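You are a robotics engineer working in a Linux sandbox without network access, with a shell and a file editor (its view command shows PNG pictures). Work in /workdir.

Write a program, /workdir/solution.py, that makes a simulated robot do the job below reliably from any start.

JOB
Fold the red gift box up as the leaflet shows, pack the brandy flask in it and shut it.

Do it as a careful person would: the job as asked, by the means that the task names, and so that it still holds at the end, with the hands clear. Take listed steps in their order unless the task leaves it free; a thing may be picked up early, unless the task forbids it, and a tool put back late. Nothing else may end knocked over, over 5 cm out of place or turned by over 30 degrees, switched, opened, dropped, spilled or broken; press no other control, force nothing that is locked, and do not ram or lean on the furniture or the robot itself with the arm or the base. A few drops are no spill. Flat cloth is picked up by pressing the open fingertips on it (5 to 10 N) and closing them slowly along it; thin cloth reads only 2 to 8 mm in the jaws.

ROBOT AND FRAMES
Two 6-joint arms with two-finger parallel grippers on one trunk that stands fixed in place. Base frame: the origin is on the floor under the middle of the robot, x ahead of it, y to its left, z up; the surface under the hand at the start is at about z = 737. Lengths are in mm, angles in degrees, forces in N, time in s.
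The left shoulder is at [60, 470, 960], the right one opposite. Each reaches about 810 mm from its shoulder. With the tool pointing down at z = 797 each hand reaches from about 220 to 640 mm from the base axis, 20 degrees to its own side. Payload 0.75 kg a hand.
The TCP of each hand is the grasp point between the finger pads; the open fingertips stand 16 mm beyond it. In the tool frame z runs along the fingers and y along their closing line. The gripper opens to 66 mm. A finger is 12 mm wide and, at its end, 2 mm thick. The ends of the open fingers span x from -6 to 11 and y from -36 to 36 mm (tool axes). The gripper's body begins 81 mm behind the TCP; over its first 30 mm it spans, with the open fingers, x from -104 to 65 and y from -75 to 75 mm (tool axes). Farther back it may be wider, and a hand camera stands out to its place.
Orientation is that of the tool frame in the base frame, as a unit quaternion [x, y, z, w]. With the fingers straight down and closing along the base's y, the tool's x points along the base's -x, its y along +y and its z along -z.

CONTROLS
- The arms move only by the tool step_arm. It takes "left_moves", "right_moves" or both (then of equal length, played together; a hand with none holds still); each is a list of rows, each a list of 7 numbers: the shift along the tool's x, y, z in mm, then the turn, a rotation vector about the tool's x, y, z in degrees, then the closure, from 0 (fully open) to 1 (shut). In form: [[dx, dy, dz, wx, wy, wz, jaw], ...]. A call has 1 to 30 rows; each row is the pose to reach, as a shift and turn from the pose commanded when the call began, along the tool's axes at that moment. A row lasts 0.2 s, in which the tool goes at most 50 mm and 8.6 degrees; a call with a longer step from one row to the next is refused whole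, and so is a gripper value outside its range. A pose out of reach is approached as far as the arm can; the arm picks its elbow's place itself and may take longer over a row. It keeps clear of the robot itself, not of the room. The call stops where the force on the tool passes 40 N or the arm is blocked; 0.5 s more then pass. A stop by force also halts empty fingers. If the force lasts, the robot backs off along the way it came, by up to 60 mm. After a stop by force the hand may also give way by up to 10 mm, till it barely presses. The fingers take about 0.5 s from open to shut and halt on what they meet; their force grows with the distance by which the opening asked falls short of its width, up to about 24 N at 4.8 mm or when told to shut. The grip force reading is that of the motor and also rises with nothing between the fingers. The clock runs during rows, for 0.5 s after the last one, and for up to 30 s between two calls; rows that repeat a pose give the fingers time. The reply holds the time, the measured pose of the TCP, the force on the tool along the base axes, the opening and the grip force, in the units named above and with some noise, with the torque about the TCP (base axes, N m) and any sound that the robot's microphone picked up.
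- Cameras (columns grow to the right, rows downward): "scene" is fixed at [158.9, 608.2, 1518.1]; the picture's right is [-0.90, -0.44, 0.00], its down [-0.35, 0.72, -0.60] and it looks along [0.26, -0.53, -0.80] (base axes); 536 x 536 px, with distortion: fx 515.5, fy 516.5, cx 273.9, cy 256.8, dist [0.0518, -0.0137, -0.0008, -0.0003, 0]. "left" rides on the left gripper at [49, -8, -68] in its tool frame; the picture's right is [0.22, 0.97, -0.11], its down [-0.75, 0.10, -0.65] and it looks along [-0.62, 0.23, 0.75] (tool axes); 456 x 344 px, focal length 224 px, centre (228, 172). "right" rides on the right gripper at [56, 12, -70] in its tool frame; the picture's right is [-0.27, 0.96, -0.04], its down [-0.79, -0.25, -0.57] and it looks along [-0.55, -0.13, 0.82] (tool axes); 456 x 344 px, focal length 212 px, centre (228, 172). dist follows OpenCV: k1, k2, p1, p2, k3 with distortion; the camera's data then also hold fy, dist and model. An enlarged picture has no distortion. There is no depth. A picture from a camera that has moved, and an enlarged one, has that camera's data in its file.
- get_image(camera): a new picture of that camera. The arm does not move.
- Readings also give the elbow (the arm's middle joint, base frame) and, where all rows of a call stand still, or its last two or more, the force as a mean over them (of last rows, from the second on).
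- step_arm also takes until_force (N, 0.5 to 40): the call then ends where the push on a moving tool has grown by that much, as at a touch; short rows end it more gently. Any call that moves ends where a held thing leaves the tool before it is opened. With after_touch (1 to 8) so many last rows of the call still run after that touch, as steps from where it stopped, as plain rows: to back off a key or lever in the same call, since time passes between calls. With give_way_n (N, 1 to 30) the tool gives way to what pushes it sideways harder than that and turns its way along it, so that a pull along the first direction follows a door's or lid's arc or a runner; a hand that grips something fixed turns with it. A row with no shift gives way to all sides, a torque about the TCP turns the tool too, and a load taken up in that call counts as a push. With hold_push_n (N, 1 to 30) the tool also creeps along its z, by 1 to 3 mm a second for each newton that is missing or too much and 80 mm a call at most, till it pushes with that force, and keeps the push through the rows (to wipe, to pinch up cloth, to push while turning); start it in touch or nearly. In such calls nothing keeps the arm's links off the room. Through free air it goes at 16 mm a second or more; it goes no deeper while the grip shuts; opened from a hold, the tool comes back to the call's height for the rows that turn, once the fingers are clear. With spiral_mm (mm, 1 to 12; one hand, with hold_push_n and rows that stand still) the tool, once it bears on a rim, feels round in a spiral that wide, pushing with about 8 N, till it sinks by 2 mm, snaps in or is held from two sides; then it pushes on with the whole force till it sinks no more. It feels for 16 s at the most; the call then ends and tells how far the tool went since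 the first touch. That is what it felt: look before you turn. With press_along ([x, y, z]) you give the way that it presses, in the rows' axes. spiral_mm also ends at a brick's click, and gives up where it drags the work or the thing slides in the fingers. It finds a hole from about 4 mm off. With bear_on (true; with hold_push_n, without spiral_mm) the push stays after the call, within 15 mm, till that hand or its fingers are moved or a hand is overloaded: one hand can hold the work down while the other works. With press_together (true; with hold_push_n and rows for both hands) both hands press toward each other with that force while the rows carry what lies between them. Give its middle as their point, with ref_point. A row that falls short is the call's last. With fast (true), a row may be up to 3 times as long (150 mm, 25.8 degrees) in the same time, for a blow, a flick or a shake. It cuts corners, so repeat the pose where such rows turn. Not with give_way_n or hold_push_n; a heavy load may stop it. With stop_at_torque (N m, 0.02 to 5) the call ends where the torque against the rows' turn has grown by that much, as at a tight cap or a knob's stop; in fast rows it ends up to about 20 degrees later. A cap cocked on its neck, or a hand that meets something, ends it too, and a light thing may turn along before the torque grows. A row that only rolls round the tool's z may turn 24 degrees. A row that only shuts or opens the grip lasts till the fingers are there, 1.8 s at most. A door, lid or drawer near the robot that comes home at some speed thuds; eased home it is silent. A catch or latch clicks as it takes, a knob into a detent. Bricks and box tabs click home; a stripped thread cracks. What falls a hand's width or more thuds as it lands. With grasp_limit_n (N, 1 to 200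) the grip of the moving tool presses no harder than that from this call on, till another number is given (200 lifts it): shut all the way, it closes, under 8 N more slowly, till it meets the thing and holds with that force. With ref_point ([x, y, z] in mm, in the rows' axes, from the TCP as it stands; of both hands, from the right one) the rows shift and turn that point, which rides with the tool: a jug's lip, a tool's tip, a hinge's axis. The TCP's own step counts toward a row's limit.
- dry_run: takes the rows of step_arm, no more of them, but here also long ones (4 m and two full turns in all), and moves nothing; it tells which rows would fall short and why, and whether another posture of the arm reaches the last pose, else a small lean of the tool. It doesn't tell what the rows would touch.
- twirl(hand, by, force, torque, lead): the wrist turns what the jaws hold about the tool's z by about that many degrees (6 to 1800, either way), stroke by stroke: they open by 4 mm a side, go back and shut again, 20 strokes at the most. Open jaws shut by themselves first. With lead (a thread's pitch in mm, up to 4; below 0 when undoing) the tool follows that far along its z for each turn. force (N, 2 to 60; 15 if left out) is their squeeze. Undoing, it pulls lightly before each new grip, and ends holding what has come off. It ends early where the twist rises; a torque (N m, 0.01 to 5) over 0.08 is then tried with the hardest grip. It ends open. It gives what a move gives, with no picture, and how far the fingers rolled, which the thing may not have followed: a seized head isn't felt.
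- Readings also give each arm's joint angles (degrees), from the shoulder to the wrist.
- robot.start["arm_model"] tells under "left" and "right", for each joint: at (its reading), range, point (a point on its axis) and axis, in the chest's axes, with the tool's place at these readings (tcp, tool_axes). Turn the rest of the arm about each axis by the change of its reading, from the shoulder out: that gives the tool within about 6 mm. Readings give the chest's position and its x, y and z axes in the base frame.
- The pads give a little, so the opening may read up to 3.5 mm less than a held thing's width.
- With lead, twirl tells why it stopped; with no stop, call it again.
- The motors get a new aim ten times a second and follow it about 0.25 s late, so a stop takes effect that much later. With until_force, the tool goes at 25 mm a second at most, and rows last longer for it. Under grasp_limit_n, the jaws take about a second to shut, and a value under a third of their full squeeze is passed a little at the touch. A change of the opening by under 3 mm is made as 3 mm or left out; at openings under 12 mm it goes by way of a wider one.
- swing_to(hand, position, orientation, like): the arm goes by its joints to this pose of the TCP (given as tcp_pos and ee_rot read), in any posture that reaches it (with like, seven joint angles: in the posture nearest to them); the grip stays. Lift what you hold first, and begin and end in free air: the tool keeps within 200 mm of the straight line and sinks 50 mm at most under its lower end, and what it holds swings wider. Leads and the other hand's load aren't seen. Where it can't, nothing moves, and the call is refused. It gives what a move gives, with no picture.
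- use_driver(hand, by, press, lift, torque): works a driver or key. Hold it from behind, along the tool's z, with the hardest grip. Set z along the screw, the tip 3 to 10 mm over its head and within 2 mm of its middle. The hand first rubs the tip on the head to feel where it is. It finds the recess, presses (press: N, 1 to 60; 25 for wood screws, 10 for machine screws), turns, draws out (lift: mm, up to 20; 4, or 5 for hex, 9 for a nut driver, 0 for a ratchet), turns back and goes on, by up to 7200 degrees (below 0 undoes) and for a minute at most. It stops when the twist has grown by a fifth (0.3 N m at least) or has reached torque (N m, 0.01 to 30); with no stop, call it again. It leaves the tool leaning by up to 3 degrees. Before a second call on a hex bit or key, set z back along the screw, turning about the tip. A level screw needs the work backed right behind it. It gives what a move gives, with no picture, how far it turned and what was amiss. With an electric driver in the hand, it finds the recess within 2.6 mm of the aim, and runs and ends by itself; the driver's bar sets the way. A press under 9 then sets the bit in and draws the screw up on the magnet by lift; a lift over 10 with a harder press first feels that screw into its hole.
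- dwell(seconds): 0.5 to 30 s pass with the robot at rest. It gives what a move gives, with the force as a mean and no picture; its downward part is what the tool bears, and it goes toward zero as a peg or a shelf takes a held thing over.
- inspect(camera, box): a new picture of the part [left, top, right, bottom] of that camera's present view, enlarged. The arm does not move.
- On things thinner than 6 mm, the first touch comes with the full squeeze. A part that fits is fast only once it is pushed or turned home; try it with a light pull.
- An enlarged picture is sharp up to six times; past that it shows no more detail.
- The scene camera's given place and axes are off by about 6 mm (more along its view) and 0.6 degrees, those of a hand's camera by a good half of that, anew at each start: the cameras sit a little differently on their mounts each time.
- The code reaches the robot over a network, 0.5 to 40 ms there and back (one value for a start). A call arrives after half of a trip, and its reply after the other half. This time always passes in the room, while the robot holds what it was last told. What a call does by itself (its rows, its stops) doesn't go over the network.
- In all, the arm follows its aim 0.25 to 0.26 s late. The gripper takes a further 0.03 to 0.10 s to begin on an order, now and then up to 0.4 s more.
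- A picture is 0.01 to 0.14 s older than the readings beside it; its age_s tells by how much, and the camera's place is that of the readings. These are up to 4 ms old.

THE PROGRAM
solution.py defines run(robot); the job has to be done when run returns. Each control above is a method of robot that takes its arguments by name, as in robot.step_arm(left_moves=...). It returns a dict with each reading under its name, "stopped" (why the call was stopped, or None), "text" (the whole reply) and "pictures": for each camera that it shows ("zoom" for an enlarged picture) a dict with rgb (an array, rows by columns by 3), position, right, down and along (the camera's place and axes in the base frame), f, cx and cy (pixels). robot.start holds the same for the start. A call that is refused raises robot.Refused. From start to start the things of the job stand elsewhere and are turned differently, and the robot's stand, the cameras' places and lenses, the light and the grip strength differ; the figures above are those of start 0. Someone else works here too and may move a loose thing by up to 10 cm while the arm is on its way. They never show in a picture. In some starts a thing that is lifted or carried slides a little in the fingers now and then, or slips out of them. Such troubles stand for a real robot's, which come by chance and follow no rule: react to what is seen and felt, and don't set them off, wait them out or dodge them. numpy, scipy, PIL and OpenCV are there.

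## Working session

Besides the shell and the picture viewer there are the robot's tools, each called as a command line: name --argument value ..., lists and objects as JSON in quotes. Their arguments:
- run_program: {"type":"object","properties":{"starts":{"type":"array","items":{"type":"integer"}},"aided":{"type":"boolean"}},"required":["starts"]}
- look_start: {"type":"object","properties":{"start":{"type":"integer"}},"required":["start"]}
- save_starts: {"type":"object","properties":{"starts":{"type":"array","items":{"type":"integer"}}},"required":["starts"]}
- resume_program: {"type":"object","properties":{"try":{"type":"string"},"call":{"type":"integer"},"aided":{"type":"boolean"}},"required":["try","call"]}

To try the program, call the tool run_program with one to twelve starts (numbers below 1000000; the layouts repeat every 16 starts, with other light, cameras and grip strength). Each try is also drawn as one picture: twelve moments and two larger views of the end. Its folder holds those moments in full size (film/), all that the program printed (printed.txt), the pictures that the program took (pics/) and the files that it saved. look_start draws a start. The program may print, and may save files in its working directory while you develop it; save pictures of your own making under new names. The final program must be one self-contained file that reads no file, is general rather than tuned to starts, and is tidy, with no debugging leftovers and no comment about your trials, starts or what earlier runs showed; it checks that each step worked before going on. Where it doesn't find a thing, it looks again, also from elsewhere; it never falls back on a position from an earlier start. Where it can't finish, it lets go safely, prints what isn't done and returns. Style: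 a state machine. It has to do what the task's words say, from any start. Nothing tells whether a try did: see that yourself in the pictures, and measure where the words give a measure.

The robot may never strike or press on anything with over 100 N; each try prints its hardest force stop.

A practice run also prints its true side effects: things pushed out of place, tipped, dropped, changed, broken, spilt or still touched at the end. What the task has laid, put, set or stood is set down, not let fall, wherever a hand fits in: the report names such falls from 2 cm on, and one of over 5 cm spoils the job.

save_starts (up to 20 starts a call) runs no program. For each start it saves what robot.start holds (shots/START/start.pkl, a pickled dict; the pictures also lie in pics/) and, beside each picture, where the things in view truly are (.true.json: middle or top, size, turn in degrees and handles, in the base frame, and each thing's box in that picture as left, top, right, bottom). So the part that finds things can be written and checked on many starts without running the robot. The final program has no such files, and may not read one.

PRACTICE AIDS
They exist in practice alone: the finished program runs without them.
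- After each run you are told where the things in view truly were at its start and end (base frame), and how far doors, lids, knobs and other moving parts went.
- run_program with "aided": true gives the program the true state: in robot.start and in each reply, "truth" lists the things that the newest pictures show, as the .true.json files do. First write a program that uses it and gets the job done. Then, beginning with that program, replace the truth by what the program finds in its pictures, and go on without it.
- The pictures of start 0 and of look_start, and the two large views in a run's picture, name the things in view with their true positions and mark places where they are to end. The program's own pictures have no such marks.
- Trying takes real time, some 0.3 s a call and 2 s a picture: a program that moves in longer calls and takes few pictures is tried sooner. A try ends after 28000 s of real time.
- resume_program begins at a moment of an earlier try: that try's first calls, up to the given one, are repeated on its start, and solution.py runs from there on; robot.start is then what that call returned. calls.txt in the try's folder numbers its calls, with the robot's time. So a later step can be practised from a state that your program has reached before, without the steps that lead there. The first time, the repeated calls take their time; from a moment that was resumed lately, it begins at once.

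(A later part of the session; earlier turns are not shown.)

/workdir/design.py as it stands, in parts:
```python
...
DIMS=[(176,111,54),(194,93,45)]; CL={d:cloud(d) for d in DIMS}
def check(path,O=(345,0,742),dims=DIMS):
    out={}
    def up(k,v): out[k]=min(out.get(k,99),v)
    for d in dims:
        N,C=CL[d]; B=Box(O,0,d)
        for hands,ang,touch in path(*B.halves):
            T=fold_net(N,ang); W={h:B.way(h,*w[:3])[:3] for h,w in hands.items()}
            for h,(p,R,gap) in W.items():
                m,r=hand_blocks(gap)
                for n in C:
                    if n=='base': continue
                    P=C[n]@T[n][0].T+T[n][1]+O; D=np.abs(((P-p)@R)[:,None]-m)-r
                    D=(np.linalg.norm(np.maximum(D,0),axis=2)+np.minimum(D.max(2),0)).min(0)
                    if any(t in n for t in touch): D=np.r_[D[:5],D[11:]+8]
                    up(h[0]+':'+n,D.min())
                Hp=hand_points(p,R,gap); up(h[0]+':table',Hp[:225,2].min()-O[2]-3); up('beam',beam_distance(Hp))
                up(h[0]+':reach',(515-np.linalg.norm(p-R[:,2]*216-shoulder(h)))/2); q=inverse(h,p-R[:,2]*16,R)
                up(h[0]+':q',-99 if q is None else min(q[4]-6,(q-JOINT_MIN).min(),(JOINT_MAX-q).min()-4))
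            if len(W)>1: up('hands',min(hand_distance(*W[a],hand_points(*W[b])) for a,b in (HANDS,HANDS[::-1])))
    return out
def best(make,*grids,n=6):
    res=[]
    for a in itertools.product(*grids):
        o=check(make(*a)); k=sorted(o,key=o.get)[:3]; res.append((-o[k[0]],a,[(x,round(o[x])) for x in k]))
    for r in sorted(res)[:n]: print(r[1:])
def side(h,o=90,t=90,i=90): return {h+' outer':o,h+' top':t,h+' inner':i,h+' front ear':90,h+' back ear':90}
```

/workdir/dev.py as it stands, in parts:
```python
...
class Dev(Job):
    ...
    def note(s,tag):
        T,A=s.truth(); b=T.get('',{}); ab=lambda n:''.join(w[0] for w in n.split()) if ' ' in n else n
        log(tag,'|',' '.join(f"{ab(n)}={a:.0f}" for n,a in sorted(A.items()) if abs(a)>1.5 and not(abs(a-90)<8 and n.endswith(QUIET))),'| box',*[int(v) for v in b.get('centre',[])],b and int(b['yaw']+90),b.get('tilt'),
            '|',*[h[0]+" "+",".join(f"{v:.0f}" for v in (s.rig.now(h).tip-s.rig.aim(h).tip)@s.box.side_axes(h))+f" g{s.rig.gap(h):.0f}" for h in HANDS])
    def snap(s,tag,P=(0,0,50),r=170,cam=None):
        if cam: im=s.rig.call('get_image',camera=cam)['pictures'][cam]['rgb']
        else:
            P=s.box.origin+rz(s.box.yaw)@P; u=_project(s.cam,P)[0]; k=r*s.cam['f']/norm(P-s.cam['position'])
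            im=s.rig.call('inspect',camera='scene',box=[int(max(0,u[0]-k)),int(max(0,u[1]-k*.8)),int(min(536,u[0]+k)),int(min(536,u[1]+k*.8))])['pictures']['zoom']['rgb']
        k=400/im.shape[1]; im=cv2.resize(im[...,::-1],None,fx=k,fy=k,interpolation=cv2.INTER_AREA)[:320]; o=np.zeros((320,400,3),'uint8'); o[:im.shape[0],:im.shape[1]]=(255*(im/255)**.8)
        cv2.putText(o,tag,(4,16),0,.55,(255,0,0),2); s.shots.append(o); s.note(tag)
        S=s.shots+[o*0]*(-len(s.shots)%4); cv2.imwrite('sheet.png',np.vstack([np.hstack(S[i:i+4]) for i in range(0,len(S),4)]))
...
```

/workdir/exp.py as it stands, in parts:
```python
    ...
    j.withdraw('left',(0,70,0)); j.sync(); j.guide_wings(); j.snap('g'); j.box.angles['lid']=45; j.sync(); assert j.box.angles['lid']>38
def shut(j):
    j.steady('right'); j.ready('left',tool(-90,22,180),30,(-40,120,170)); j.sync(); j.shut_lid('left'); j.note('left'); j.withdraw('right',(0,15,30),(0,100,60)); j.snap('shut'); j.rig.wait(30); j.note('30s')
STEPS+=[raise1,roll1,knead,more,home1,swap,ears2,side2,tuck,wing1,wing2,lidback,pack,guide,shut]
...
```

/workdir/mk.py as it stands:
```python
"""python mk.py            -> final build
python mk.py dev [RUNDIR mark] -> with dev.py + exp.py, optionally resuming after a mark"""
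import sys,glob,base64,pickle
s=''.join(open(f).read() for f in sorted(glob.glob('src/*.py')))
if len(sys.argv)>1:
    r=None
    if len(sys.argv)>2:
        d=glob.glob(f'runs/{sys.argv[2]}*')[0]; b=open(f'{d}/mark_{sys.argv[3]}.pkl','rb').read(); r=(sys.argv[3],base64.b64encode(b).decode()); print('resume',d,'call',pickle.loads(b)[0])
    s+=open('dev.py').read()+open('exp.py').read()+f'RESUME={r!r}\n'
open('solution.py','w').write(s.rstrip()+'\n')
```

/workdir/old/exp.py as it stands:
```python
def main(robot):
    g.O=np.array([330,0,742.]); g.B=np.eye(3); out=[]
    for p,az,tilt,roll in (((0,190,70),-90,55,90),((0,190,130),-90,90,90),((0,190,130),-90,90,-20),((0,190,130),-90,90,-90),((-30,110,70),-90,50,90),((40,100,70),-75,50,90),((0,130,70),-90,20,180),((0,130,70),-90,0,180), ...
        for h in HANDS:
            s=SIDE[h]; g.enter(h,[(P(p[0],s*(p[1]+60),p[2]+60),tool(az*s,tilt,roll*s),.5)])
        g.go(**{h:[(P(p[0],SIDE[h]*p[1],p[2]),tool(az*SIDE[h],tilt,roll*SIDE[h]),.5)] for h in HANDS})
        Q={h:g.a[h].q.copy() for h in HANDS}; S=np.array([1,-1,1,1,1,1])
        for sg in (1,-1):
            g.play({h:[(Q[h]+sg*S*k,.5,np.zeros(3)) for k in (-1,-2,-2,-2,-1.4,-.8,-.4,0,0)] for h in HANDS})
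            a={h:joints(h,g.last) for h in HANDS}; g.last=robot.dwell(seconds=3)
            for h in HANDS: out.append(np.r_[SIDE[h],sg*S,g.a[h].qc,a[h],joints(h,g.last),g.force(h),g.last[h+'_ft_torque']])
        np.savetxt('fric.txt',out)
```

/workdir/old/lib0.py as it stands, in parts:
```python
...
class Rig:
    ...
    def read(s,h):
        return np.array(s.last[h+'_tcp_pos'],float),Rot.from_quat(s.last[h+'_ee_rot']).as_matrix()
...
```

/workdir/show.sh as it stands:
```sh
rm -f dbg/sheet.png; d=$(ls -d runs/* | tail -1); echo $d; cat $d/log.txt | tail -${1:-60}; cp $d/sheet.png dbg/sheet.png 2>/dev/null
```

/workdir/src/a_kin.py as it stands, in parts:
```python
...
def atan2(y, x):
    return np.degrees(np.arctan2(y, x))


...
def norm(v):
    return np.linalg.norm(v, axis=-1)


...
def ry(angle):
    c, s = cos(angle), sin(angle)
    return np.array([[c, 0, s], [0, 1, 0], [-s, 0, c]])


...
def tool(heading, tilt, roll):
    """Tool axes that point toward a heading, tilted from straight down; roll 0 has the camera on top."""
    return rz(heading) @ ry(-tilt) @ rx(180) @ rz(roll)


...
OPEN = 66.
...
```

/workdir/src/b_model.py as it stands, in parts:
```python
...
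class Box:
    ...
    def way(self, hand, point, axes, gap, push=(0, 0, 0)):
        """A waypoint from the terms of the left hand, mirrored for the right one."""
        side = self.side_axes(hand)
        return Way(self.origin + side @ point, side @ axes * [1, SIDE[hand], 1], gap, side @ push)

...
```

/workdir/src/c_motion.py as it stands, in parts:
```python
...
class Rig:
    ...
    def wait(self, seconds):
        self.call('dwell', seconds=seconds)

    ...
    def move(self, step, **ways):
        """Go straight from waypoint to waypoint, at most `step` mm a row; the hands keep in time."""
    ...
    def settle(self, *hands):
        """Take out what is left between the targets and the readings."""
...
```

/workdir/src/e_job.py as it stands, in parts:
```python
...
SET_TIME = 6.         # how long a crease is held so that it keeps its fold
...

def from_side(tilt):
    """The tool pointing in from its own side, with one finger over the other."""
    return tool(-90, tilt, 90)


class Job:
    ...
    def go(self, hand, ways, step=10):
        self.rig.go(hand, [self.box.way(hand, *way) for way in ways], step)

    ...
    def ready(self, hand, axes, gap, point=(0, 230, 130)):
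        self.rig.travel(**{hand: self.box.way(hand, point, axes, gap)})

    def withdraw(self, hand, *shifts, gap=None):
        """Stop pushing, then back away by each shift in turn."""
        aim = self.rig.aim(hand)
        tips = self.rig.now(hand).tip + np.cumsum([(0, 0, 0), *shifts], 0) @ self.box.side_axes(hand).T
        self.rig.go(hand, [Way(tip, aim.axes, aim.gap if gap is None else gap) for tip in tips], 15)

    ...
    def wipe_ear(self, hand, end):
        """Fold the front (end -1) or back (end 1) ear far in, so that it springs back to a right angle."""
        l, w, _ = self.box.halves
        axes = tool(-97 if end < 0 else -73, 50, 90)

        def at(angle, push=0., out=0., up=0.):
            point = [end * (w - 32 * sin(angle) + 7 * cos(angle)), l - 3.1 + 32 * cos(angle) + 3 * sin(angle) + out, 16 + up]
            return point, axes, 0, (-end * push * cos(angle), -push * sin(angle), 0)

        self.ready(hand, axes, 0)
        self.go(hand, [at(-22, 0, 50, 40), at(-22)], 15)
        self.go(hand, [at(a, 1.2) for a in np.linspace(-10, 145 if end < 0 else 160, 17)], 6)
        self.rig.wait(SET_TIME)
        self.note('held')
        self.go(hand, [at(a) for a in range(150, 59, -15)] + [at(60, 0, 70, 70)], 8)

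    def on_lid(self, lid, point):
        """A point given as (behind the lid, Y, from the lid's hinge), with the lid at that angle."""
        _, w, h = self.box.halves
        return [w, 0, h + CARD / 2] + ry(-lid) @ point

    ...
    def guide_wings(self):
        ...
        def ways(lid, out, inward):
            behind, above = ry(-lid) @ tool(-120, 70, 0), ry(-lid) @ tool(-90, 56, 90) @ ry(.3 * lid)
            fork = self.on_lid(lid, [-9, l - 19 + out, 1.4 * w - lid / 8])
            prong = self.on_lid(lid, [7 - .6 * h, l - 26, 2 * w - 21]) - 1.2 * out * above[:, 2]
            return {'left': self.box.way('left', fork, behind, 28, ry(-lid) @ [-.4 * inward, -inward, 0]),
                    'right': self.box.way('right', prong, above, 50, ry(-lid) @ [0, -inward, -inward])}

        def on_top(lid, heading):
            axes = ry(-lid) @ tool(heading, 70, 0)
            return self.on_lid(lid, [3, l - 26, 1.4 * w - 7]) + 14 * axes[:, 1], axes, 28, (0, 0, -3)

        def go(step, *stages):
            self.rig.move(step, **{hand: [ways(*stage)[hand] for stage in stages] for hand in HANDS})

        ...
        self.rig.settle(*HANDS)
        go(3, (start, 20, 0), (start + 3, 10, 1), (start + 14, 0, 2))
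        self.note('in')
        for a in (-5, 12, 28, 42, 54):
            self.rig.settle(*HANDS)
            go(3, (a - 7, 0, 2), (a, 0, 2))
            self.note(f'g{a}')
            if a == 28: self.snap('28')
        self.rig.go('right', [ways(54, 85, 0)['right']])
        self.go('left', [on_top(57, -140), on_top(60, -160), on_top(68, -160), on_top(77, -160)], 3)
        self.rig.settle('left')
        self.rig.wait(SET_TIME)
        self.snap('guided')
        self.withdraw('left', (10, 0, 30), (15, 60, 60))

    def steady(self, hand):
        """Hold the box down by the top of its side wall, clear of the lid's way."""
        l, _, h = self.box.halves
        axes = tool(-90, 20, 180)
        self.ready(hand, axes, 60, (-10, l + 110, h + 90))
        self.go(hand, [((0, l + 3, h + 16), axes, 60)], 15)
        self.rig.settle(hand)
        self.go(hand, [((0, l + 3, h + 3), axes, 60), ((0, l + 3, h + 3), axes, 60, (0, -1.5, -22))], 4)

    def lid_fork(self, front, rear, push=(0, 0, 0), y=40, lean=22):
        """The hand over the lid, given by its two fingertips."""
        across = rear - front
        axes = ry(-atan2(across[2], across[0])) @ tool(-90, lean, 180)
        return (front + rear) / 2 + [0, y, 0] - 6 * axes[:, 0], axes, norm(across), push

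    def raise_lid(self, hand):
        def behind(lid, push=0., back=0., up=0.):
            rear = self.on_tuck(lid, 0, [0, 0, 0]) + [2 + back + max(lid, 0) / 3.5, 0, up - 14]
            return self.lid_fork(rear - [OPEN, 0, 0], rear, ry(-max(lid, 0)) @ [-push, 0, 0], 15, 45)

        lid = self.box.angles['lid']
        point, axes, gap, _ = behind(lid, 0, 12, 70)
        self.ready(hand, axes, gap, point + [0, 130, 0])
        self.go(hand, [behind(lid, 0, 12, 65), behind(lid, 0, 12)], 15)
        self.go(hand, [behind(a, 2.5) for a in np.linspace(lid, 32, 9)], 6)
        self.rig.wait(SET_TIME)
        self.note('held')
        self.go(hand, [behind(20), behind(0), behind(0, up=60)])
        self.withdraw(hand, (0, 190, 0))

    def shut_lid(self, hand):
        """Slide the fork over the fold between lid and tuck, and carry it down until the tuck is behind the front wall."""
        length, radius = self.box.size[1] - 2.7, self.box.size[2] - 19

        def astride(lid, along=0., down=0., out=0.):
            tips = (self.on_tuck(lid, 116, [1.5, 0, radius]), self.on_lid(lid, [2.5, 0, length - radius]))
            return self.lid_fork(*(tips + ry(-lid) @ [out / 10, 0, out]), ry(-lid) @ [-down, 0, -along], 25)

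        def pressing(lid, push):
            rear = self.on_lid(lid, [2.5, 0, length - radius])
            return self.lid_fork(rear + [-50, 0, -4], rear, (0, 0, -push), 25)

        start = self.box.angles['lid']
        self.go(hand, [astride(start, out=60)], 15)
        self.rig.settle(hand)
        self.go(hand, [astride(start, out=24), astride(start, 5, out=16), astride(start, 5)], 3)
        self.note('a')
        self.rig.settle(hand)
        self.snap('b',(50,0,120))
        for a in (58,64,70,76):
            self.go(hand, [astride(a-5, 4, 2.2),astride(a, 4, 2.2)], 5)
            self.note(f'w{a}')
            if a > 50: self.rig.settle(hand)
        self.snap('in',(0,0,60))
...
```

```bash
cd /workdir
python - <<'E'
s=open('src/e_job.py').read()
s=s.replace('''        def on_top(lid, heading):
            axes = ry(-lid) @ tool(heading, 70, 0)
            return self.on_lid(lid, [3, l - 26, 1.4 * w - 7]) + 14 * axes[:, 1], axes, 28, (0, 0, -3)
''','''        def on_top(lid, heading=-176, y=0., radius=2 * w - 18):
            axes = ry(-lid) @ tool(heading, 70, 0)
            return self.on_lid(lid, [3, y, radius]) + 14 * axes[:, 1], axes, 28, (0, 0, -2.5)
''')
s=s.replace('''        self.rig.go('right', [ways(54, 85, 0)['right']])
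        self.go('left', [on_top(57, -140), on_top(60, -160), on_top(68, -160), on_top(77, -160)], 3)
''','''        self.go('left', [on_top(56, heading, l - 26, 1.4 * w - 7) for heading in (-140, -160, -176)] + [on_top(58)], 5)
        self.note('middle')
        self.rig.move(4, left=[self.box.way('left', *on_top(lid)) for lid in (62, 70, 76)],
                      right=[ways(54, out, 0)['right'] for out in (15, 35, 85)])
''')
open('src/e_job.py','w').write(s)
E
python mk.py dev 057 pack && python fake.py
```

```text
resume runs/057_start1 call 236
!! {'lreach': 6} ; !! {'lreach': 0} ; in ; g-5 ; g12 ; g28 ; 28 ; g42 ; g54 ; !! {'lreach': -20} ; middle ; !! {'lreach': -18} ; guided ; g ; #guide ; a ; b ; w58 ; w64 ; w70 ; !! {'lbeam': 7} ; w76 ; in ; rel ; 90 ; 14N ; left ; shut ; 30s ; #shut ; 
```

```bash
cd /workdir && sed -i 's/tool(heading, 70, 0)/tool(heading, 130 + heading \/ 2, 0)/' src/e_job.py && python mk.py dev 057 pack && python fake.py
```

```text
resume runs/057_start1 call 236
!! {'lreach': 6} ; !! {'lreach': 0} ; in ; g-5 ; g12 ; g28 ; 28 ; g42 ; g54 ; middle ; guided ; g ; #guide ; a ; b ; w58 ; w64 ; w70 ; !! {'lbeam': 7} ; w76 ; in ; rel ; 90 ; 14N ; left ; shut ; 30s ; #shut ; 
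```

resume_program --try "057_start1" --call 236 --aided true

```text
start 1: the program ran to its end; ended at 709 s after 36 calls; force stops 0; side effects: none; picture: runs/061_start1/film.png
truly, at the start (base frame, mm): red gift box middle [386.0, -28.0, 744.0], turned -104.0 degrees; brandy flask middle [417.0, -240.0, 755.0], turned -163.0 degrees; red gift box inside top [390.0, -29.0, 745.0], turned -104.0 degrees; red gift box left front ear middle [345.0, 97.0, 744.0], turned to -0.0 degrees (shut 90.0, open 0.0); red gift box left outer wall middle [414.0, 85.0, 744.0], turned to -0.0 degrees (shut 90.0, open 0.0); red gift box left wall top middle [420.0, 110.0, 744.0], turned to 0.0 degrees (shut 90.0, open 0.0); red gift box left inner wall middle [426.0, 134.0, 744.0], turned to 0.0 degrees (shut 90.0, open 0.0); red gift box front wall middle [317.0, -11.0, 744.0], turned to 0.0 degrees (shut 90.0, open 0.0); red gift box left back ear middle [481.0, 63.0, 744.0], turned to 0.0 degrees (shut 90.0, open 0.0); red gift box back wall middle [456.0, -46.0, 744.0], turned to -0.0 degrees (shut 90.0, open 0.0); red gift box left lid wing middle [548.0, 33.0, 744.0], turned to 0.0 degrees (shut 90.0, open 0.0); red gift box right inner wall middle [346.0, -191.0, 744.0], turned to 0.0 degrees (shut 90.0, open 0.0); red gift box right front ear middle [291.0, -120.0, 744.0], turned to -0.0 degrees (shut 90.0, open 0.0); red gift box right back ear middle [427.0, -154.0, 744.0], turned to 0.0 degrees (shut 90.0, open 0.0); red gift box right wall top middle [352.0, -167.0, 744.0], turned to 0.0 degrees (shut 90.0, open 0.0); red gift box right outer wall middle [358.0, -142.0, 744.0], turned to -0.0 degrees (shut 90.0, open 0.0)
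truly, at the end (base frame, mm): red gift box middle [303.0, -40.0, 744.0], turned -43.0 degrees; brandy flask middle [305.0, -41.0, 758.0], turned -41.0 degrees; red gift box inside top [305.0, -37.0, 745.0], turned -43.0 degrees; red gift box right lid wing middle [375.0, -90.0, 825.0], turned to 74.2 degrees (shut 90.0, open 0.0); red gift box lid middle [321.0, -20.0, 831.0], turned to 25.0 degrees (shut 90.0, open 0.0); red gift box tuck flap middle [294.0, -49.0, 871.0], turned to 73.4 degrees (shut 90.0, open 0.0); red gift box left lid wing middle [247.0, 32.0, 826.0], turned to 61.5 degrees (shut 90.0, open 0.0); red gift box right wall top middle [369.0, -102.0, 788.0], turned to 95.0 degrees (shut 90.0, open 0.0); red gift box right inner wall middle [367.0, -100.0, 766.0], turned to 84.1 degrees (shut 90.0, open 0.0); red gift box right outer wall middle [372.0, -105.0, 766.0], turned to 89.4 degrees (shut 90.0, open 0.0); red gift box front wall middle [269.0, -76.0, 766.0], turned to 89.4 degrees (shut 90.0, open 0.0); red gift box back wall middle [336.0, -4.0, 766.0], turned to 91.3 degrees (shut 90.0, open 0.0); red gift box left wall top middle [236.0, 22.0, 788.0], turned to 93.4 degrees (shut 90.0, open 0.0); red gift box left inner wall middle [239.0, 20.0, 767.0], turned to 85.7 degrees (shut 90.0, open 0.0); red gift box left outer wall middle [234.0, 25.0, 766.0], turned to 89.4 degrees (shut 90.0, open 0.0); leaflet middle [746.0, 121.0, 875.0], turned -85.0 degrees
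truly, parts that move: red gift box left front ear turns from 90 (shut) to 0 (open) degrees: -0 at the start, -0 to -0 on the way, -0 at the end; red gift box left outer wall turns from 90 (shut) to 0 (open) degrees: -0 at the start, -0 to 89.4 on the way, 89.4 at the end; red gift box left wall top turns from 90 (shut) to 0 (open) degrees: 0 at the start, 0 to 93.4 on the way, 93.4 at the end; red gift box left inner wall turns from 90 (shut) to 0 (open) degrees: 0 at the start, 0 to 85.7 on the way, 85.7 at the end; red gift box front wall turns from 90 (shut) to 0 (open) degrees: 0 at the start, 0 to 89.4 on the way, 89.4 at the end; red gift box left back ear turns from 90 (shut) to 0 (open) degrees: 0 at the start, 0 to 89.4 on the way, 89.4 at the end; red gift box back wall turns from 90 (shut) to 0 (open) degrees: -0 at the start, -0 to 91.7 on the way, 91.3 at the end; red gift box left lid wing turns from 90 (shut) to 0 (open) degrees: 0 at the start, 0 to 106.3 on the way, 61.5 at the end
```

```bash
cd /workdir && sh show.sh | tail -n +8
```

```text
g54 | lw=104 lid=50 rw=89 tuck=90 | box 357 -1 744 4 0 | l 0,-1,1 g28 r 3,1,2 g51
middle | lw=87 lid=52 rw=141 tuck=82 | box 361 -28 744 10 0 | l 13,6,2 g29 r 2,2,-1 g51
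guided | lw=86 lid=47 rw=86 tuck=73 | box 304 -39 744 46 0 | l -3,-3,-0 g29 r -0,-0,2 g51
g | lw=62 lid=25 rw=74 tuck=73 | box 303 -40 744 47 0 | l -2,-4,-1 g29 r 0,-0,2 g51
['File "solution.py", line 952, in guide'] AssertionError
```

```bash
cd /workdir
python - <<'E'
s=open('src/e_job.py').read()
a=s.index("        def on_top(lid, heading=-176"); b=s.index("        def go(step, *stages)")
s=s[:a]+'''        def on_top(lid, heading):
            axes = ry(-lid) @ tool(heading, 130 + heading / 2, 0)
            return self.on_lid(lid, [3, l - 28, 1.4 * w - 7]) + 14 * axes[:, 1], axes, 28, (0, 0, -2.5)

        def planted(press, lifted=0.):
            upper = self.on_lid(53, [7 - .6 * h, l - 34 + lifted, 2 * w + lifted / 3])
            return *between(np.array([36 - w, l - 6, h + 3]), upper, ry(-54) @ tool(-90, 56, 90) @ ry(16)), (0, 0, -press)

'''+s[b:]
a=s.index("        self.go('left', [on_top(56, heading"); b=s.index("        self.rig.settle('left')\n")
s=s[:a]+'''        self.go('right', [planted(2), planted(18), planted(18, 30)], 4)
        self.snap('planted')
        self.go('left', [on_top(57, -140), on_top(60, -160), on_top(68, -160), on_top(77, -160)], 3)
'''+s[b:]
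s=s.replace('''def from_side(tilt):''','''def between(first, second, like):
    """The point, axes and gap that put the two fingertips at these places, with axes near the given ones."""
    across = (second - first) / norm(second - first) * np.sign((second - first) @ like[:, 1])
    flat = np.cross(across, like[:, 2])
    flat /= norm(flat)
    return (first + second) / 2, np.column_stack([flat, across, np.cross(flat, across)]), min(norm(second - first), OPEN)


def from_side(tilt):''')
s=s.replace("        self.withdraw('left', (10, 0, 30), (15, 60, 60))\n","        self.withdraw('left', (10, 0, 30), (15, 60, 60))\n        self.withdraw('right', (0, 20, 20), (0, 60, 40))\n")
open('src/e_job.py','w').write(s)
E
python mk.py dev 057 pack && python fake.py
```

```text
resume runs/057_start1 call 236
!! {'lreach': 6} ; !! {'lreach': 0} ; in ; g-5 ; g12 ; g28 ; 28 ; g42 ; g54 ; !! {'rtable': 0} ; planted ; !! {'rtable': 0} ; guided ; !! {'rtable': 0} ; !! {'rtable': 0} ; g ; #guide ; a ; b ; w58 ; w64 ; w70 ; !! {'lbeam': 7} ; w76 ; in ; rel ; 90 ; 14N ; left ; shut ; 30s ; #shut ; 
```

```bash
cd /workdir && sed -i 's/def planted(press, lifted=0.)/def planted(press)/; s/l - 34 + lifted, 2 \* w + lifted \/ 3\]/l - 38, 2 * w + 3]/; s/planted(18), planted(18, 30)\]/planted(18)]/' src/e_job.py && python mk.py dev 057 pack && python fake.py
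```

```text
resume runs/057_start1 call 236
!! {'lreach': 6} ; !! {'lreach': 0} ; in ; g-5 ; g12 ; g28 ; 28 ; g42 ; g54 ; planted ; guided ; g ; #guide ; a ; b ; w58 ; w64 ; w70 ; !! {'lbeam': 7} ; w76 ; in ; rel ; 90 ; 14N ; left ; shut ; 30s ; #shut ; 
```

resume_program --try "057_start1" --call 236 --aided true

```text
start 1: the program ran to its end; ended at 744 s after 63 calls; force stops 0; side effects: gift box lid is still touched; gift box flap is still touched; picture: runs/062_start1/film.png
truly, at the start (base frame, mm): red gift box middle [386.0, -28.0, 744.0], turned -104.0 degrees; brandy flask middle [417.0, -240.0, 755.0], turned -163.0 degrees; red gift box inside top [390.0, -29.0, 745.0], turned -104.0 degrees; red gift box left front ear middle [345.0, 97.0, 744.0], turned to -0.0 degrees (shut 90.0, open 0.0); red gift box left outer wall middle [414.0, 85.0, 744.0], turned to -0.0 degrees (shut 90.0, open 0.0); red gift box left wall top middle [420.0, 110.0, 744.0], turned to 0.0 degrees (shut 90.0, open 0.0); red gift box left inner wall middle [426.0, 134.0, 744.0], turned to 0.0 degrees (shut 90.0, open 0.0); red gift box front wall middle [317.0, -11.0, 744.0], turned to 0.0 degrees (shut 90.0, open 0.0); red gift box left back ear middle [481.0, 63.0, 744.0], turned to 0.0 degrees (shut 90.0, open 0.0); red gift box back wall middle [456.0, -46.0, 744.0], turned to -0.0 degrees (shut 90.0, open 0.0); red gift box left lid wing middle [548.0, 33.0, 744.0], turned to 0.0 degrees (shut 90.0, open 0.0); red gift box right inner wall middle [346.0, -191.0, 744.0], turned to 0.0 degrees (shut 90.0, open 0.0); red gift box right front ear middle [291.0, -120.0, 744.0], turned to -0.0 degrees (shut 90.0, open 0.0); red gift box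 right back ear middle [427.0, -154.0, 744.0], turned to 0.0 degrees (shut 90.0, open 0.0); red gift box right wall top middle [352.0, -167.0, 744.0], turned to 0.0 degrees (shut 90.0, open 0.0); red gift box right outer wall middle [358.0, -142.0, 744.0], turned to -0.0 degrees (shut 90.0, open 0.0)
truly, at the end (base frame, mm): red gift box middle [357.0, -101.0, 744.0], turned -88.0 degrees; brandy flask middle [358.0, -98.0, 758.0], turned -90.0 degrees; red gift box right wall top middle [360.0, -192.0, 789.0], turned to 76.2 degrees (shut 90.0, open 0.0); red gift box right lid wing middle [357.0, -184.0, 787.0], turned to 87.7 degrees (shut 90.0, open 0.0); red gift box right outer wall middle [360.0, -195.0, 766.0], turned to 89.5 degrees (shut 90.0, open 0.0); red gift box right inner wall middle [360.0, -188.0, 769.0], turned to 102.7 degrees (shut 90.0, open 0.0); red gift box tuck flap middle [305.0, -103.0, 799.0], turned to 76.9 degrees (shut 90.0, open 0.0); red gift box front wall middle [308.0, -102.0, 766.0], turned to 89.5 degrees (shut 90.0, open 0.0); red gift box lid middle [359.0, -101.0, 802.0], turned to 72.5 degrees (shut 90.0, open 0.0); red gift box left lid wing middle [351.0, -17.0, 787.0], turned to 87.7 degrees (shut 90.0, open 0.0); red gift box left wall top middle [354.0, -10.0, 788.0], turned to 93.4 degrees (shut 90.0, open 0.0); red gift box left outer wall middle [354.0, -6.0, 766.0], turned to 89.4 degrees (shut 90.0, open 0.0); red gift box back wall middle [406.0, -99.0, 766.0], turned to 91.2 degrees (shut 90.0, open 0.0)
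truly, parts that move: red gift box left front ear turns from 90 (shut) to 0 (open) degrees: -0 at the start, -0 to -0 on the way, -0 at the end; red gift box left outer wall turns from 90 (shut) to 0 (open) degrees: -0 at the start, -0 to 89.5 on the way, 89.4 at the end; red gift box left wall top turns from 90 (shut) to 0 (open) degrees: 0 at the start, 0 to 93.4 on the way, 93.4 at the end; red gift box left inner wall turns from 90 (shut) to 0 (open) degrees: 0 at the start, 0 to 85.7 on the way, 85.7 at the end; red gift box front wall turns from 90 (shut) to 0 (open) degrees: 0 at the start, 0 to 89.5 on the way, 89.5 at the end; red gift box left back ear turns from 90 (shut) to 0 (open) degrees: 0 at the start, 0 to 89.4 on the way, 89.4 at the end; red gift box back wall turns from 90 (shut) to 0 (open) degrees: -0 at the start, -0 to 91.7 on the way, 91.2 at the end; red gift box left lid wing turns from 90 (shut) to 0 (open) degrees: 0 at the start, 0 to 109.6 on the way, 87.7 at the end
```

```bash
cd /workdir && sh show.sh | tail -n +8
```

```text
g54 | lw=106 lid=47 rw=88 tuck=104 | box 351 -1 744 3 0 | l 1,-1,1 g28 r -0,0,-0 g51
planted | lw=105 lid=45 rw=85 tuck=102 | box 351 -2 744 4 0 | l 2,-1,2 g28 r 2,-1,3 g59
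guided | lw=88 lid=79 rw=88 tuck=73 | box 348 -2 744 5 0 | l -1,3,-3 g28 r 1,-1,2 g58
g | lw=87 lid=55 ri=102 rt=76 rw=87 tuck=73 | box 350 -101 772 5 18 | l -8,-2,-7 g28 r -2,0,-4 g62
MARK guide 274
a | lw=87 lid=60 ri=103 rt=76 rw=87 tuck=81 | box 372 -95 744 -7 0 | l 27,12,-3 g31 r -15,6,-18 g59
b | lw=87 lid=60 ri=103 rt=76 rw=87 tuck=74 | box 367 -97 744 -4 0 | l 16,7,-2 g31 r -15,6,-18 g59
w58 | lw=87 lid=63 ri=103 rt=76 rw=87 tuck=73 | box 357 -100 744 2 0 | l 1,2,1 g31 r -15,6,-18 g59
w64 | lw=88 lid=67 ri=103 rt=76 rw=88 tuck=75 | box 357 -100 744 2 0 | l 3,2,1 g31 r -15,6,-18 g59
w70 | lw=88 lid=72 ri=103 rt=76 rw=88 tuck=77 | box 357 -101 744 2 0 | l 4,0,1 g31 r -15,6,-18 g59
  TEXT 299 ["left hand out of reach, approached as far as the arm can: row 2 (row 2: the arm would meet the robot's body; short by 5.0 mm and 3.0 degrees)"]
['File "solution.py", line 966, in shut', 'File "solution.py", line 766, in shut_lid', 'File "solution.py", line 500, in go'] <run_path>.Trouble: a move ended early: out of reach
```

View /workdir/dbg/sheet.png

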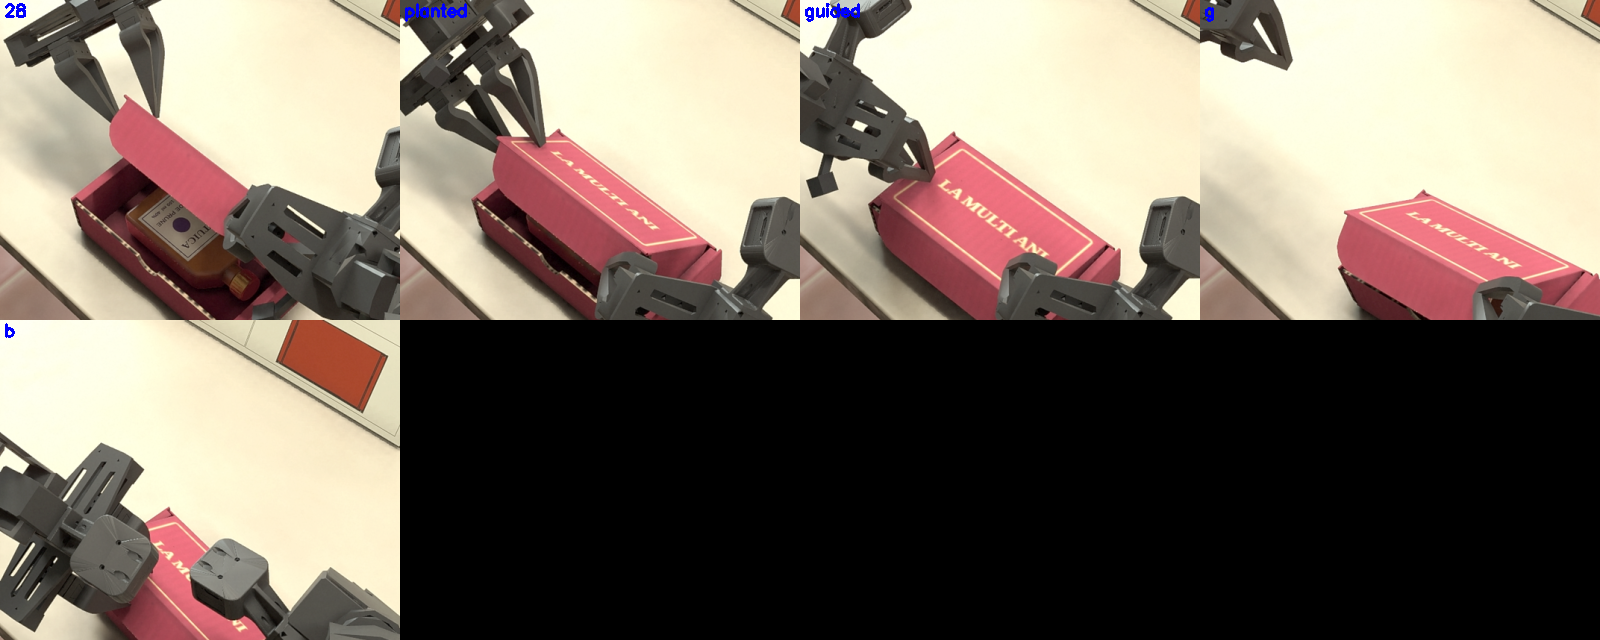

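```bash
cd /workdir
python - <<'E'
s=open('src/e_job.py').read()
a=s.index("        def on_top(lid, heading"); b=s.index("        def go(step, *stages)")
s=s[:a]+'''        def planted(lid, press):
            lower = np.r_[self.on_lid(62, [-21, l - 8, 1.4 * w - 7])[:2], h + 6]
            upper = self.on_lid(lid, [3, l - 25, 1.4 * w - 7])
            return self.box.way('left', *between(lower, upper, ry(-60) @ tool(-120, 70, 0)), (0, 0, -press))

'''+s[b:]
a=s.index("        self.go('right', [planted(2)"); b=s.index("        self.rig.wait(SET_TIME)\n        self.snap('guided')")
s=s[:a]+'''        self.rig.move(3, left=[planted(64, 7), planted(70, 7), planted(77, 7)],
                      right=[ways(56, out, 0)['right'] for out in (8, 24, 45)])
        self.withdraw('right', (0, 40, 30))
'''+s[b:]
s=s.replace("        self.withdraw('left', (10, 0, 30), (15, 60, 60))\n        self.withdraw('right', (0, 20, 20), (0, 60, 40))\n","        self.withdraw('left', (10, 8, 20), (5, 70, 50))\n")
s=s.replace("l - 26, 2 * w - 21]","l - 27, 2 * w - 21 + lid / 20]").replace("def planted(lid, press)","def planted(lid)").replace("(0, 0, -press))\n\n        def go(step","(0, 0, -7))\n\n        def go(step").replace("planted(64, 7), planted(70, 7), planted(77, 7)","planted(64), planted(70), planted(77)")
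open('src/e_job.py','w').write(s)
E
python mk.py dev 057 pack && python fake.py
```

```text
resume runs/057_start1 call 236
!! {'lreach': 6} ; !! {'lreach': 0} ; in ; g-5 ; g12 ; g28 ; 28 ; g42 ; g54 ; guided ; g ; #guide ; a ; b ; w58 ; w64 ; w70 ; !! {'lbeam': 7} ; w76 ; in ; rel ; 90 ; 14N ; left ; shut ; 30s ; #shut ; 
```

resume_program --try "057_start1" --call 236 --aided true

```text
start 1: the program ran to its end; ended at 792 s after 69 calls; force stops 0; side effects: none; picture: runs/063_start1/film.png
truly, at the start (base frame, mm): red gift box middle [386.0, -28.0, 744.0], turned -104.0 degrees; brandy flask middle [417.0, -240.0, 755.0], turned -163.0 degrees; red gift box inside top [390.0, -29.0, 745.0], turned -104.0 degrees; red gift box left front ear middle [345.0, 97.0, 744.0], turned to -0.0 degrees (shut 90.0, open 0.0); red gift box left outer wall middle [414.0, 85.0, 744.0], turned to -0.0 degrees (shut 90.0, open 0.0); red gift box left wall top middle [420.0, 110.0, 744.0], turned to 0.0 degrees (shut 90.0, open 0.0); red gift box left inner wall middle [426.0, 134.0, 744.0], turned to 0.0 degrees (shut 90.0, open 0.0); red gift box front wall middle [317.0, -11.0, 744.0], turned to 0.0 degrees (shut 90.0, open 0.0); red gift box left back ear middle [481.0, 63.0, 744.0], turned to 0.0 degrees (shut 90.0, open 0.0); red gift box back wall middle [456.0, -46.0, 744.0], turned to -0.0 degrees (shut 90.0, open 0.0); red gift box left lid wing middle [548.0, 33.0, 744.0], turned to 0.0 degrees (shut 90.0, open 0.0); red gift box right inner wall middle [346.0, -191.0, 744.0], turned to 0.0 degrees (shut 90.0, open 0.0); red gift box right front ear middle [291.0, -120.0, 744.0], turned to -0.0 degrees (shut 90.0, open 0.0);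 red gift box right back ear middle [427.0, -154.0, 744.0], turned to 0.0 degrees (shut 90.0, open 0.0); red gift box right wall top middle [352.0, -167.0, 744.0], turned to 0.0 degrees (shut 90.0, open 0.0); red gift box right outer wall middle [358.0, -142.0, 744.0], turned to -0.0 degrees (shut 90.0, open 0.0)
truly, at the end (base frame, mm): red gift box middle [366.0, 3.0, 744.0], turned -93.0 degrees; brandy flask middle [367.0, 2.0, 758.0], turned -94.0 degrees; red gift box left lid wing middle [369.0, 87.0, 797.0], turned to 87.2 degrees (shut 90.0, open 0.0); red gift box left wall top middle [371.0, 94.0, 788.0], turned to 93.4 degrees (shut 90.0, open 0.0); red gift box tuck flap middle [314.0, 6.0, 822.0], turned to 59.2 degrees (shut 90.0, open 0.0); red gift box right wall top middle [361.0, -87.0, 788.0], turned to 94.5 degrees (shut 90.0, open 0.0); red gift box right lid wing middle [359.0, -80.0, 797.0], turned to 86.9 degrees (shut 90.0, open 0.0); red gift box left outer wall middle [371.0, 98.0, 766.0], turned to 89.4 degrees (shut 90.0, open 0.0); red gift box right outer wall middle [360.0, -91.0, 766.0], turned to 89.4 degrees (shut 90.0, open 0.0); red gift box right inner wall middle [361.0, -84.0, 766.0], turned to 85.8 degrees (shut 90.0, open 0.0); red gift box right front ear middle [333.0, -86.0, 765.0], turned to 89.4 degrees (shut 90.0, open 0.0); red gift box lid middle [372.0, 3.0, 811.0], turned to 61.2 degrees (shut 90.0, open 0.0); red gift box front wall middle [317.0, 6.0, 766.0], turned to 90.7 degrees (shut 90.0, open 0.0); red gift box back wall middle [414.0, 1.0, 766.0], turned to 91.3 degrees (shut 90.0, open 0.0)
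truly, parts that move: red gift box left front ear turns from 90 (shut) to 0 (open) degrees: -0 at the start, -0 to -0 on the way, -0 at the end; red gift box left outer wall turns from 90 (shut) to 0 (open) degrees: -0 at the start, -0 to 89.4 on the way, 89.4 at the end; red gift box left wall top turns from 90 (shut) to 0 (open) degrees: 0 at the start, 0 to 93.4 on the way, 93.4 at the end; red gift box left inner wall turns from 90 (shut) to 0 (open) degrees: 0 at the start, 0 to 85.7 on the way, 85.7 at the end; red gift box front wall turns from 90 (shut) to 0 (open) degrees: 0 at the start, 0 to 91.7 on the way, 90.7 at the end; red gift box left back ear turns from 90 (shut) to 0 (open) degrees: 0 at the start, 0 to 89.4 on the way, 89.4 at the end; red gift box back wall turns from 90 (shut) to 0 (open) degrees: -0 at the start, -0 to 91.7 on the way, 91.3 at the end; red gift box left lid wing turns from 90 (shut) to 0 (open) degrees: 0 at the start, 0 to 107 on the way, 87.2 at the end
```

```bash
cd /workdir && sh show.sh | tail -n +8
```

```text
g54 | lw=106 lid=49 rw=92 tuck=90 | box 355 -1 744 4 0 | l 0,-0,1 g28 r 1,-0,1 g51
guided | lw=88 lid=72 rw=88 tuck=73 | box 355 0 744 4 0 | l 8,6,-1 g20 r -2,-0,-0 g51
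g | lw=85 lid=44 rw=85 tuck=73 | box 355 0 744 4 0 | l 6,3,-0 g20 r -2,-0,-0 g51
MARK guide 269
a | lw=86 lid=51 rw=86 tuck=110 | box 366 4 744 -3 0 | l 11,10,-2 g31 r -1,1,-2 g60
b | lw=86 lid=50 rw=86 tuck=93 | box 366 4 744 -3 0 | l 4,1,1 g30 r -1,1,-2 g60
w58 | lw=87 lid=63 rw=87 tuck=82 | box 366 4 744 -3 0 | l -1,1,0 g30 r -1,1,-2 g60
w64 | lw=87 lid=67 rw=87 tuck=85 | box 366 4 744 -3 0 | l 1,-1,1 g30 r -1,1,-2 g60
w70 | lw=88 lid=72 rw=87 tuck=84 | box 366 4 744 -3 0 | l 0,0,-0 g31 r -1,1,-2 g60
w76 | lw=88 lid=74 rw=87 tuck=86 | box 366 4 744 -3 0 | l 1,-1,4 g31 r -1,1,-2 g60
in | lw=88 lid=76 rw=87 tuck=84 | box 366 4 744 -3 0 | l -0,-1,1 g31 r -1,1,-2 g60
rel | lw=88 lid=77 rw=87 tuck=73 | box 366 3 744 -3 0 | l -6,-2,-1 g51 r -1,1,-2 g60
90 | lw=88 lid=85 rw=87 tuck=51 | box 366 3 744 -3 0 | l -5,-3,3 g51 r -1,2,-2 g60
14N | lw=88 lid=86 rw=87 tuck=46 | box 366 3 744 -3 0 | l -5,-3,3 g52 r -1,2,-2 g60
left | lw=87 lid=61 rw=87 tuck=59 | box 366 3 744 -3 0 | l -6,-6,1 g51 r -1,2,-2 g60
shut | lw=87 lid=61 rw=87 tuck=59 | box 366 3 744 -3 0 | l -7,-6,1 g51 r 1,-0,0 g60
30s | lw=87 lid=61 rw=87 tuck=59 | box 366 3 744 -3 0 | l -7,-6,1 g51 r 0,0,0 g60
MARK shut 305
```

```bash
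cd /workdir
python - <<'E'
s=open('src/e_job.py').read()
a=s.index("    def steady"); b=s.index("    def lid_fork")
s=s[:a]+'''    def back_up(self, hand):
        """Stand the closed fingers behind the middle of the back wall, so that the box cannot slide away."""
        l, w, h = self.box.halves
        axes = tool(-90, 38, 0)
        spot = np.array([w + 2 + .53 * h, -.78 * h, 4])
        self.ready(hand, axes, 0, spot + [20, l + 70, 90])
        self.go(hand, [(spot + [14, 0, 14], axes, 0)], 15)
        self.rig.settle(hand)
        self.go(hand, [(spot + [0, 0, 5], axes, 0), (spot, axes, 0, (0, 0, -9))], 3)

'''+s[b:]
a=s.index("    def raise_lid"); b=s.index("    def shut_lid")
s=s[:a]+s[b:]
s=s.replace("[-down, 0, -along], 25)","[-down, 0, -along], 0)").replace("(0, 0, -push), 25)","(0, 0, -push), 0)").replace("y=40, lean=22","y=40, lean=28")
s=s.replace("        self.withdraw('right', (0, 40, 30))\n","        self.withdraw('right', (0, 40, 30))\n        self.rig.settle('left')\n")
s=s.replace("astride(start, 5, out=16), astride(start, 5)]","astride(start, 3, out=16), astride(start, 4.5)]")
open('src/e_job.py','w').write(s)
s=open('exp.py').read()
s=s.replace("def shut(j):\n    j.steady('right');","def shut(j):\n    j.back_up('right'); j.note('backed');").replace("j.withdraw('right',(0,15,30),(0,100,60)); j.snap('shut')","j.withdraw('right',(15,15,20),(10,150,80)); j.snap('shut')")
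open('exp.py','w').write(s)
E
python mk.py dev 063 guide && python fake.py
```

```text
resume runs/063_start1 call 269
!! {'rreach': -12} ; !! {'rreach': -10} ; backed ; !! {'rreach': -2} ; !! {'rreach': -2} ; !! {'rreach': -2, 'hands': -5} ; a ; b ; !! {'rreach': -2, 'hands': -3} ; w58 ; !! {'rreach': -2, 'hands': 6} ; w64 ; !! {'rreach': -2} ; w70 ; !! {'lbeam': 7, 'rreach': -2} ; w76 ; in ; !! {'rreach': -2, 'hands': 4} ; rel ; !! {'rreach': -2, 'hands': 0} ; 90 ; !! {'rreach': -2, 'hands': 0} ; 14N ; !! {'rreach': -2, 'hands': 0} ; left ; !! {'rreach': -2} ; shut ; 30s ; #shut ; 
```

```bash
cd /workdir && cat > /tmp/d.py <<'E'
exec(open('design.py').read())
A=lambda lid,wg=58,t=72:{**side('left'),**side('right'),'front':90,'back':90,'lid':lid,'tuck':t,'left wing':wg,'right wing':wg}
def mk(hd,tl,ro,y,lean):
  def path(l,w,h):
    S=((w+8,y,4),tool(hd,tl,ro),0)
    for lid,out in ((42,50),(42,0),(60,0),(76,0)):
        on=lambda p:np.array([w,0,h+1.5])+ry(-lid)@(np.array(p)+[0,0,out]); L=2*w-2.7; r=h-19
        f=on([0,0,L]+ry(-116)@[1.5,0,r]); b=on([2.5,0,L-r]); a=b-f
        yield {'right':S,'left':((f+b)/2+[0,-y-10,0],ry(-atan2(a[2],a[0]))@tool(-90,lean,180),norm(a))},{**A(lid,90,116),'front':0},('tuck','lid','back')
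  return path
best(mk,(-112,-120),(40,48),(90,),(15,30,45),(22,32),n=8)
E
sed -i 's/O=(345,0,742)/O=(355,0,742)/' design.py; python /tmp/d.py
```

```text
((-112, 48, 90, 30, 22), [('r:right wing', -1), ('r:right outer', 0), ('r:reach', 0)])
((-112, 48, 90, 30, 32), [('r:right wing', -1), ('r:right outer', 0), ('r:reach', 0)])
((-112, 40, 90, 30, 22), [('r:lid', -1), ('r:reach', -1), ('r:right wing', -1)])
((-112, 40, 90, 30, 32), [('r:lid', -1), ('r:reach', -1), ('r:right wing', -1)])
((-112, 48, 90, 45, 22), [('r:right outer', -4), ('r:right top', -2), ('l:reach', 0)])
((-112, 48, 90, 45, 32), [('r:right outer', -4), ('r:right top', -2), ('r:right wing', 1)])
((-112, 40, 90, 45, 22), [('r:right outer', -4), ('r:right top', -2), ('r:right wing', -1)])
((-112, 40, 90, 45, 32), [('r:right outer', -4), ('r:right top', -2), ('r:right wing', -1)])
```

```bash
cd /workdir && python - <<'E'
s=open('src/e_job.py').read()
s=s.replace('''        l, w, h = self.box.halves
        axes = tool(-90, 38, 0)
        spot = np.array([w + 2 + .53 * h, -.78 * h, 4])
        self.ready(hand, axes, 0, spot + [20, l + 70, 90])
        self.go(hand, [(spot + [14, 0, 14], axes, 0)], 15)''','''        l, w, _ = self.box.halves
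        axes = tool(-119, 47, 90)
        spot = np.array([w + 9, 25, 2])
        self.ready(hand, axes, 0, spot + [20, l + 50, 70])
        self.go(hand, [(spot + [10, 10, 14], axes, 0)], 15)''').replace("[-down, 0, -along], 0)","[-down, 0, -along], -28)").replace("(0, 0, -push), 0)","(0, 0, -push), -28)").replace("y=40, lean=28","y=40, lean=32")
open('src/e_job.py','w').write(s)
E
python mk.py dev 063 guide && python fake.py; cat >> /tmp/d.py <<'E'
print({k:round(v) for k,v in check(mk(-119,47,90,25,32)).items() if v<12})
E
python /tmp/d.py | tail -1
```

```text
resume runs/063_start1 call 269
!! {'rreach': -18} ; !! {'rreach': -17} ; backed ; !! {'rreach': -16} ; !! {'rreach': -16} ; !! {'rreach': -16} ; a ; b ; !! {'rreach': -16} ; w58 ; !! {'rreach': -16} ; w64 ; !! {'rreach': -16} ; w70 ; !! {'rreach': -16} ; w76 ; in ; !! {'lq4': 7, 'rreach': -16} ; rel ; !! {'rreach': -16} ; 90 ; !! {'rreach': -16} ; 14N ; !! {'rreach': -16} ; left ; !! {'rreach': -19} ; shut ; 30s ; #shut ; 
{'r:back': 8, 'r:lid': 7, 'r:right back ear': 11, 'r:right wing': 6, 'r:right outer': 8, 'r:right top': 8, 'r:right inner': 8, 'r:table': 11, 'beam': 12, 'r:reach': -11, 'r:q': 7, 'l:lid': 5, 'l:tuck': 5, 'l:q': 4}
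```

```bash
cd /workdir && sed -i 's/tool(-119, 47, 90)/tool(-115, 49, 90)/; s/\[w + 9, 25, 2\]/[w + 9, 30, 2]/; s/, -28)/, -25)/' src/e_job.py && python mk.py dev 063 guide && python fake.py
```

```text
resume runs/063_start1 call 269
!! {'rreach': -4} ; !! {'rtable': 8, 'rreach': -4} ; backed ; !! {'rtable': 8, 'rreach': -3} ; !! {'rtable': 8, 'rreach': -3} ; !! {'rtable': 8, 'rreach': -3} ; a ; b ; !! {'rtable': 8, 'rreach': -3} ; w58 ; !! {'rtable': 8, 'rreach': -3} ; w64 ; !! {'rtable': 8, 'rreach': -3} ; w70 ; !! {'rtable': 8, 'rreach': -3} ; w76 ; in ; !! {'lq4': 7, 'rtable': 8, 'rreach': -3} ; rel ; !! {'rtable': 8, 'rreach': -3} ; 90 ; !! {'rtable': 8, 'rreach': -3} ; 14N ; !! {'rtable': 8, 'rreach': -3} ; left ; !! {'rtable': 8, 'rreach': -6} ; shut ; 30s ; #shut ; 
```

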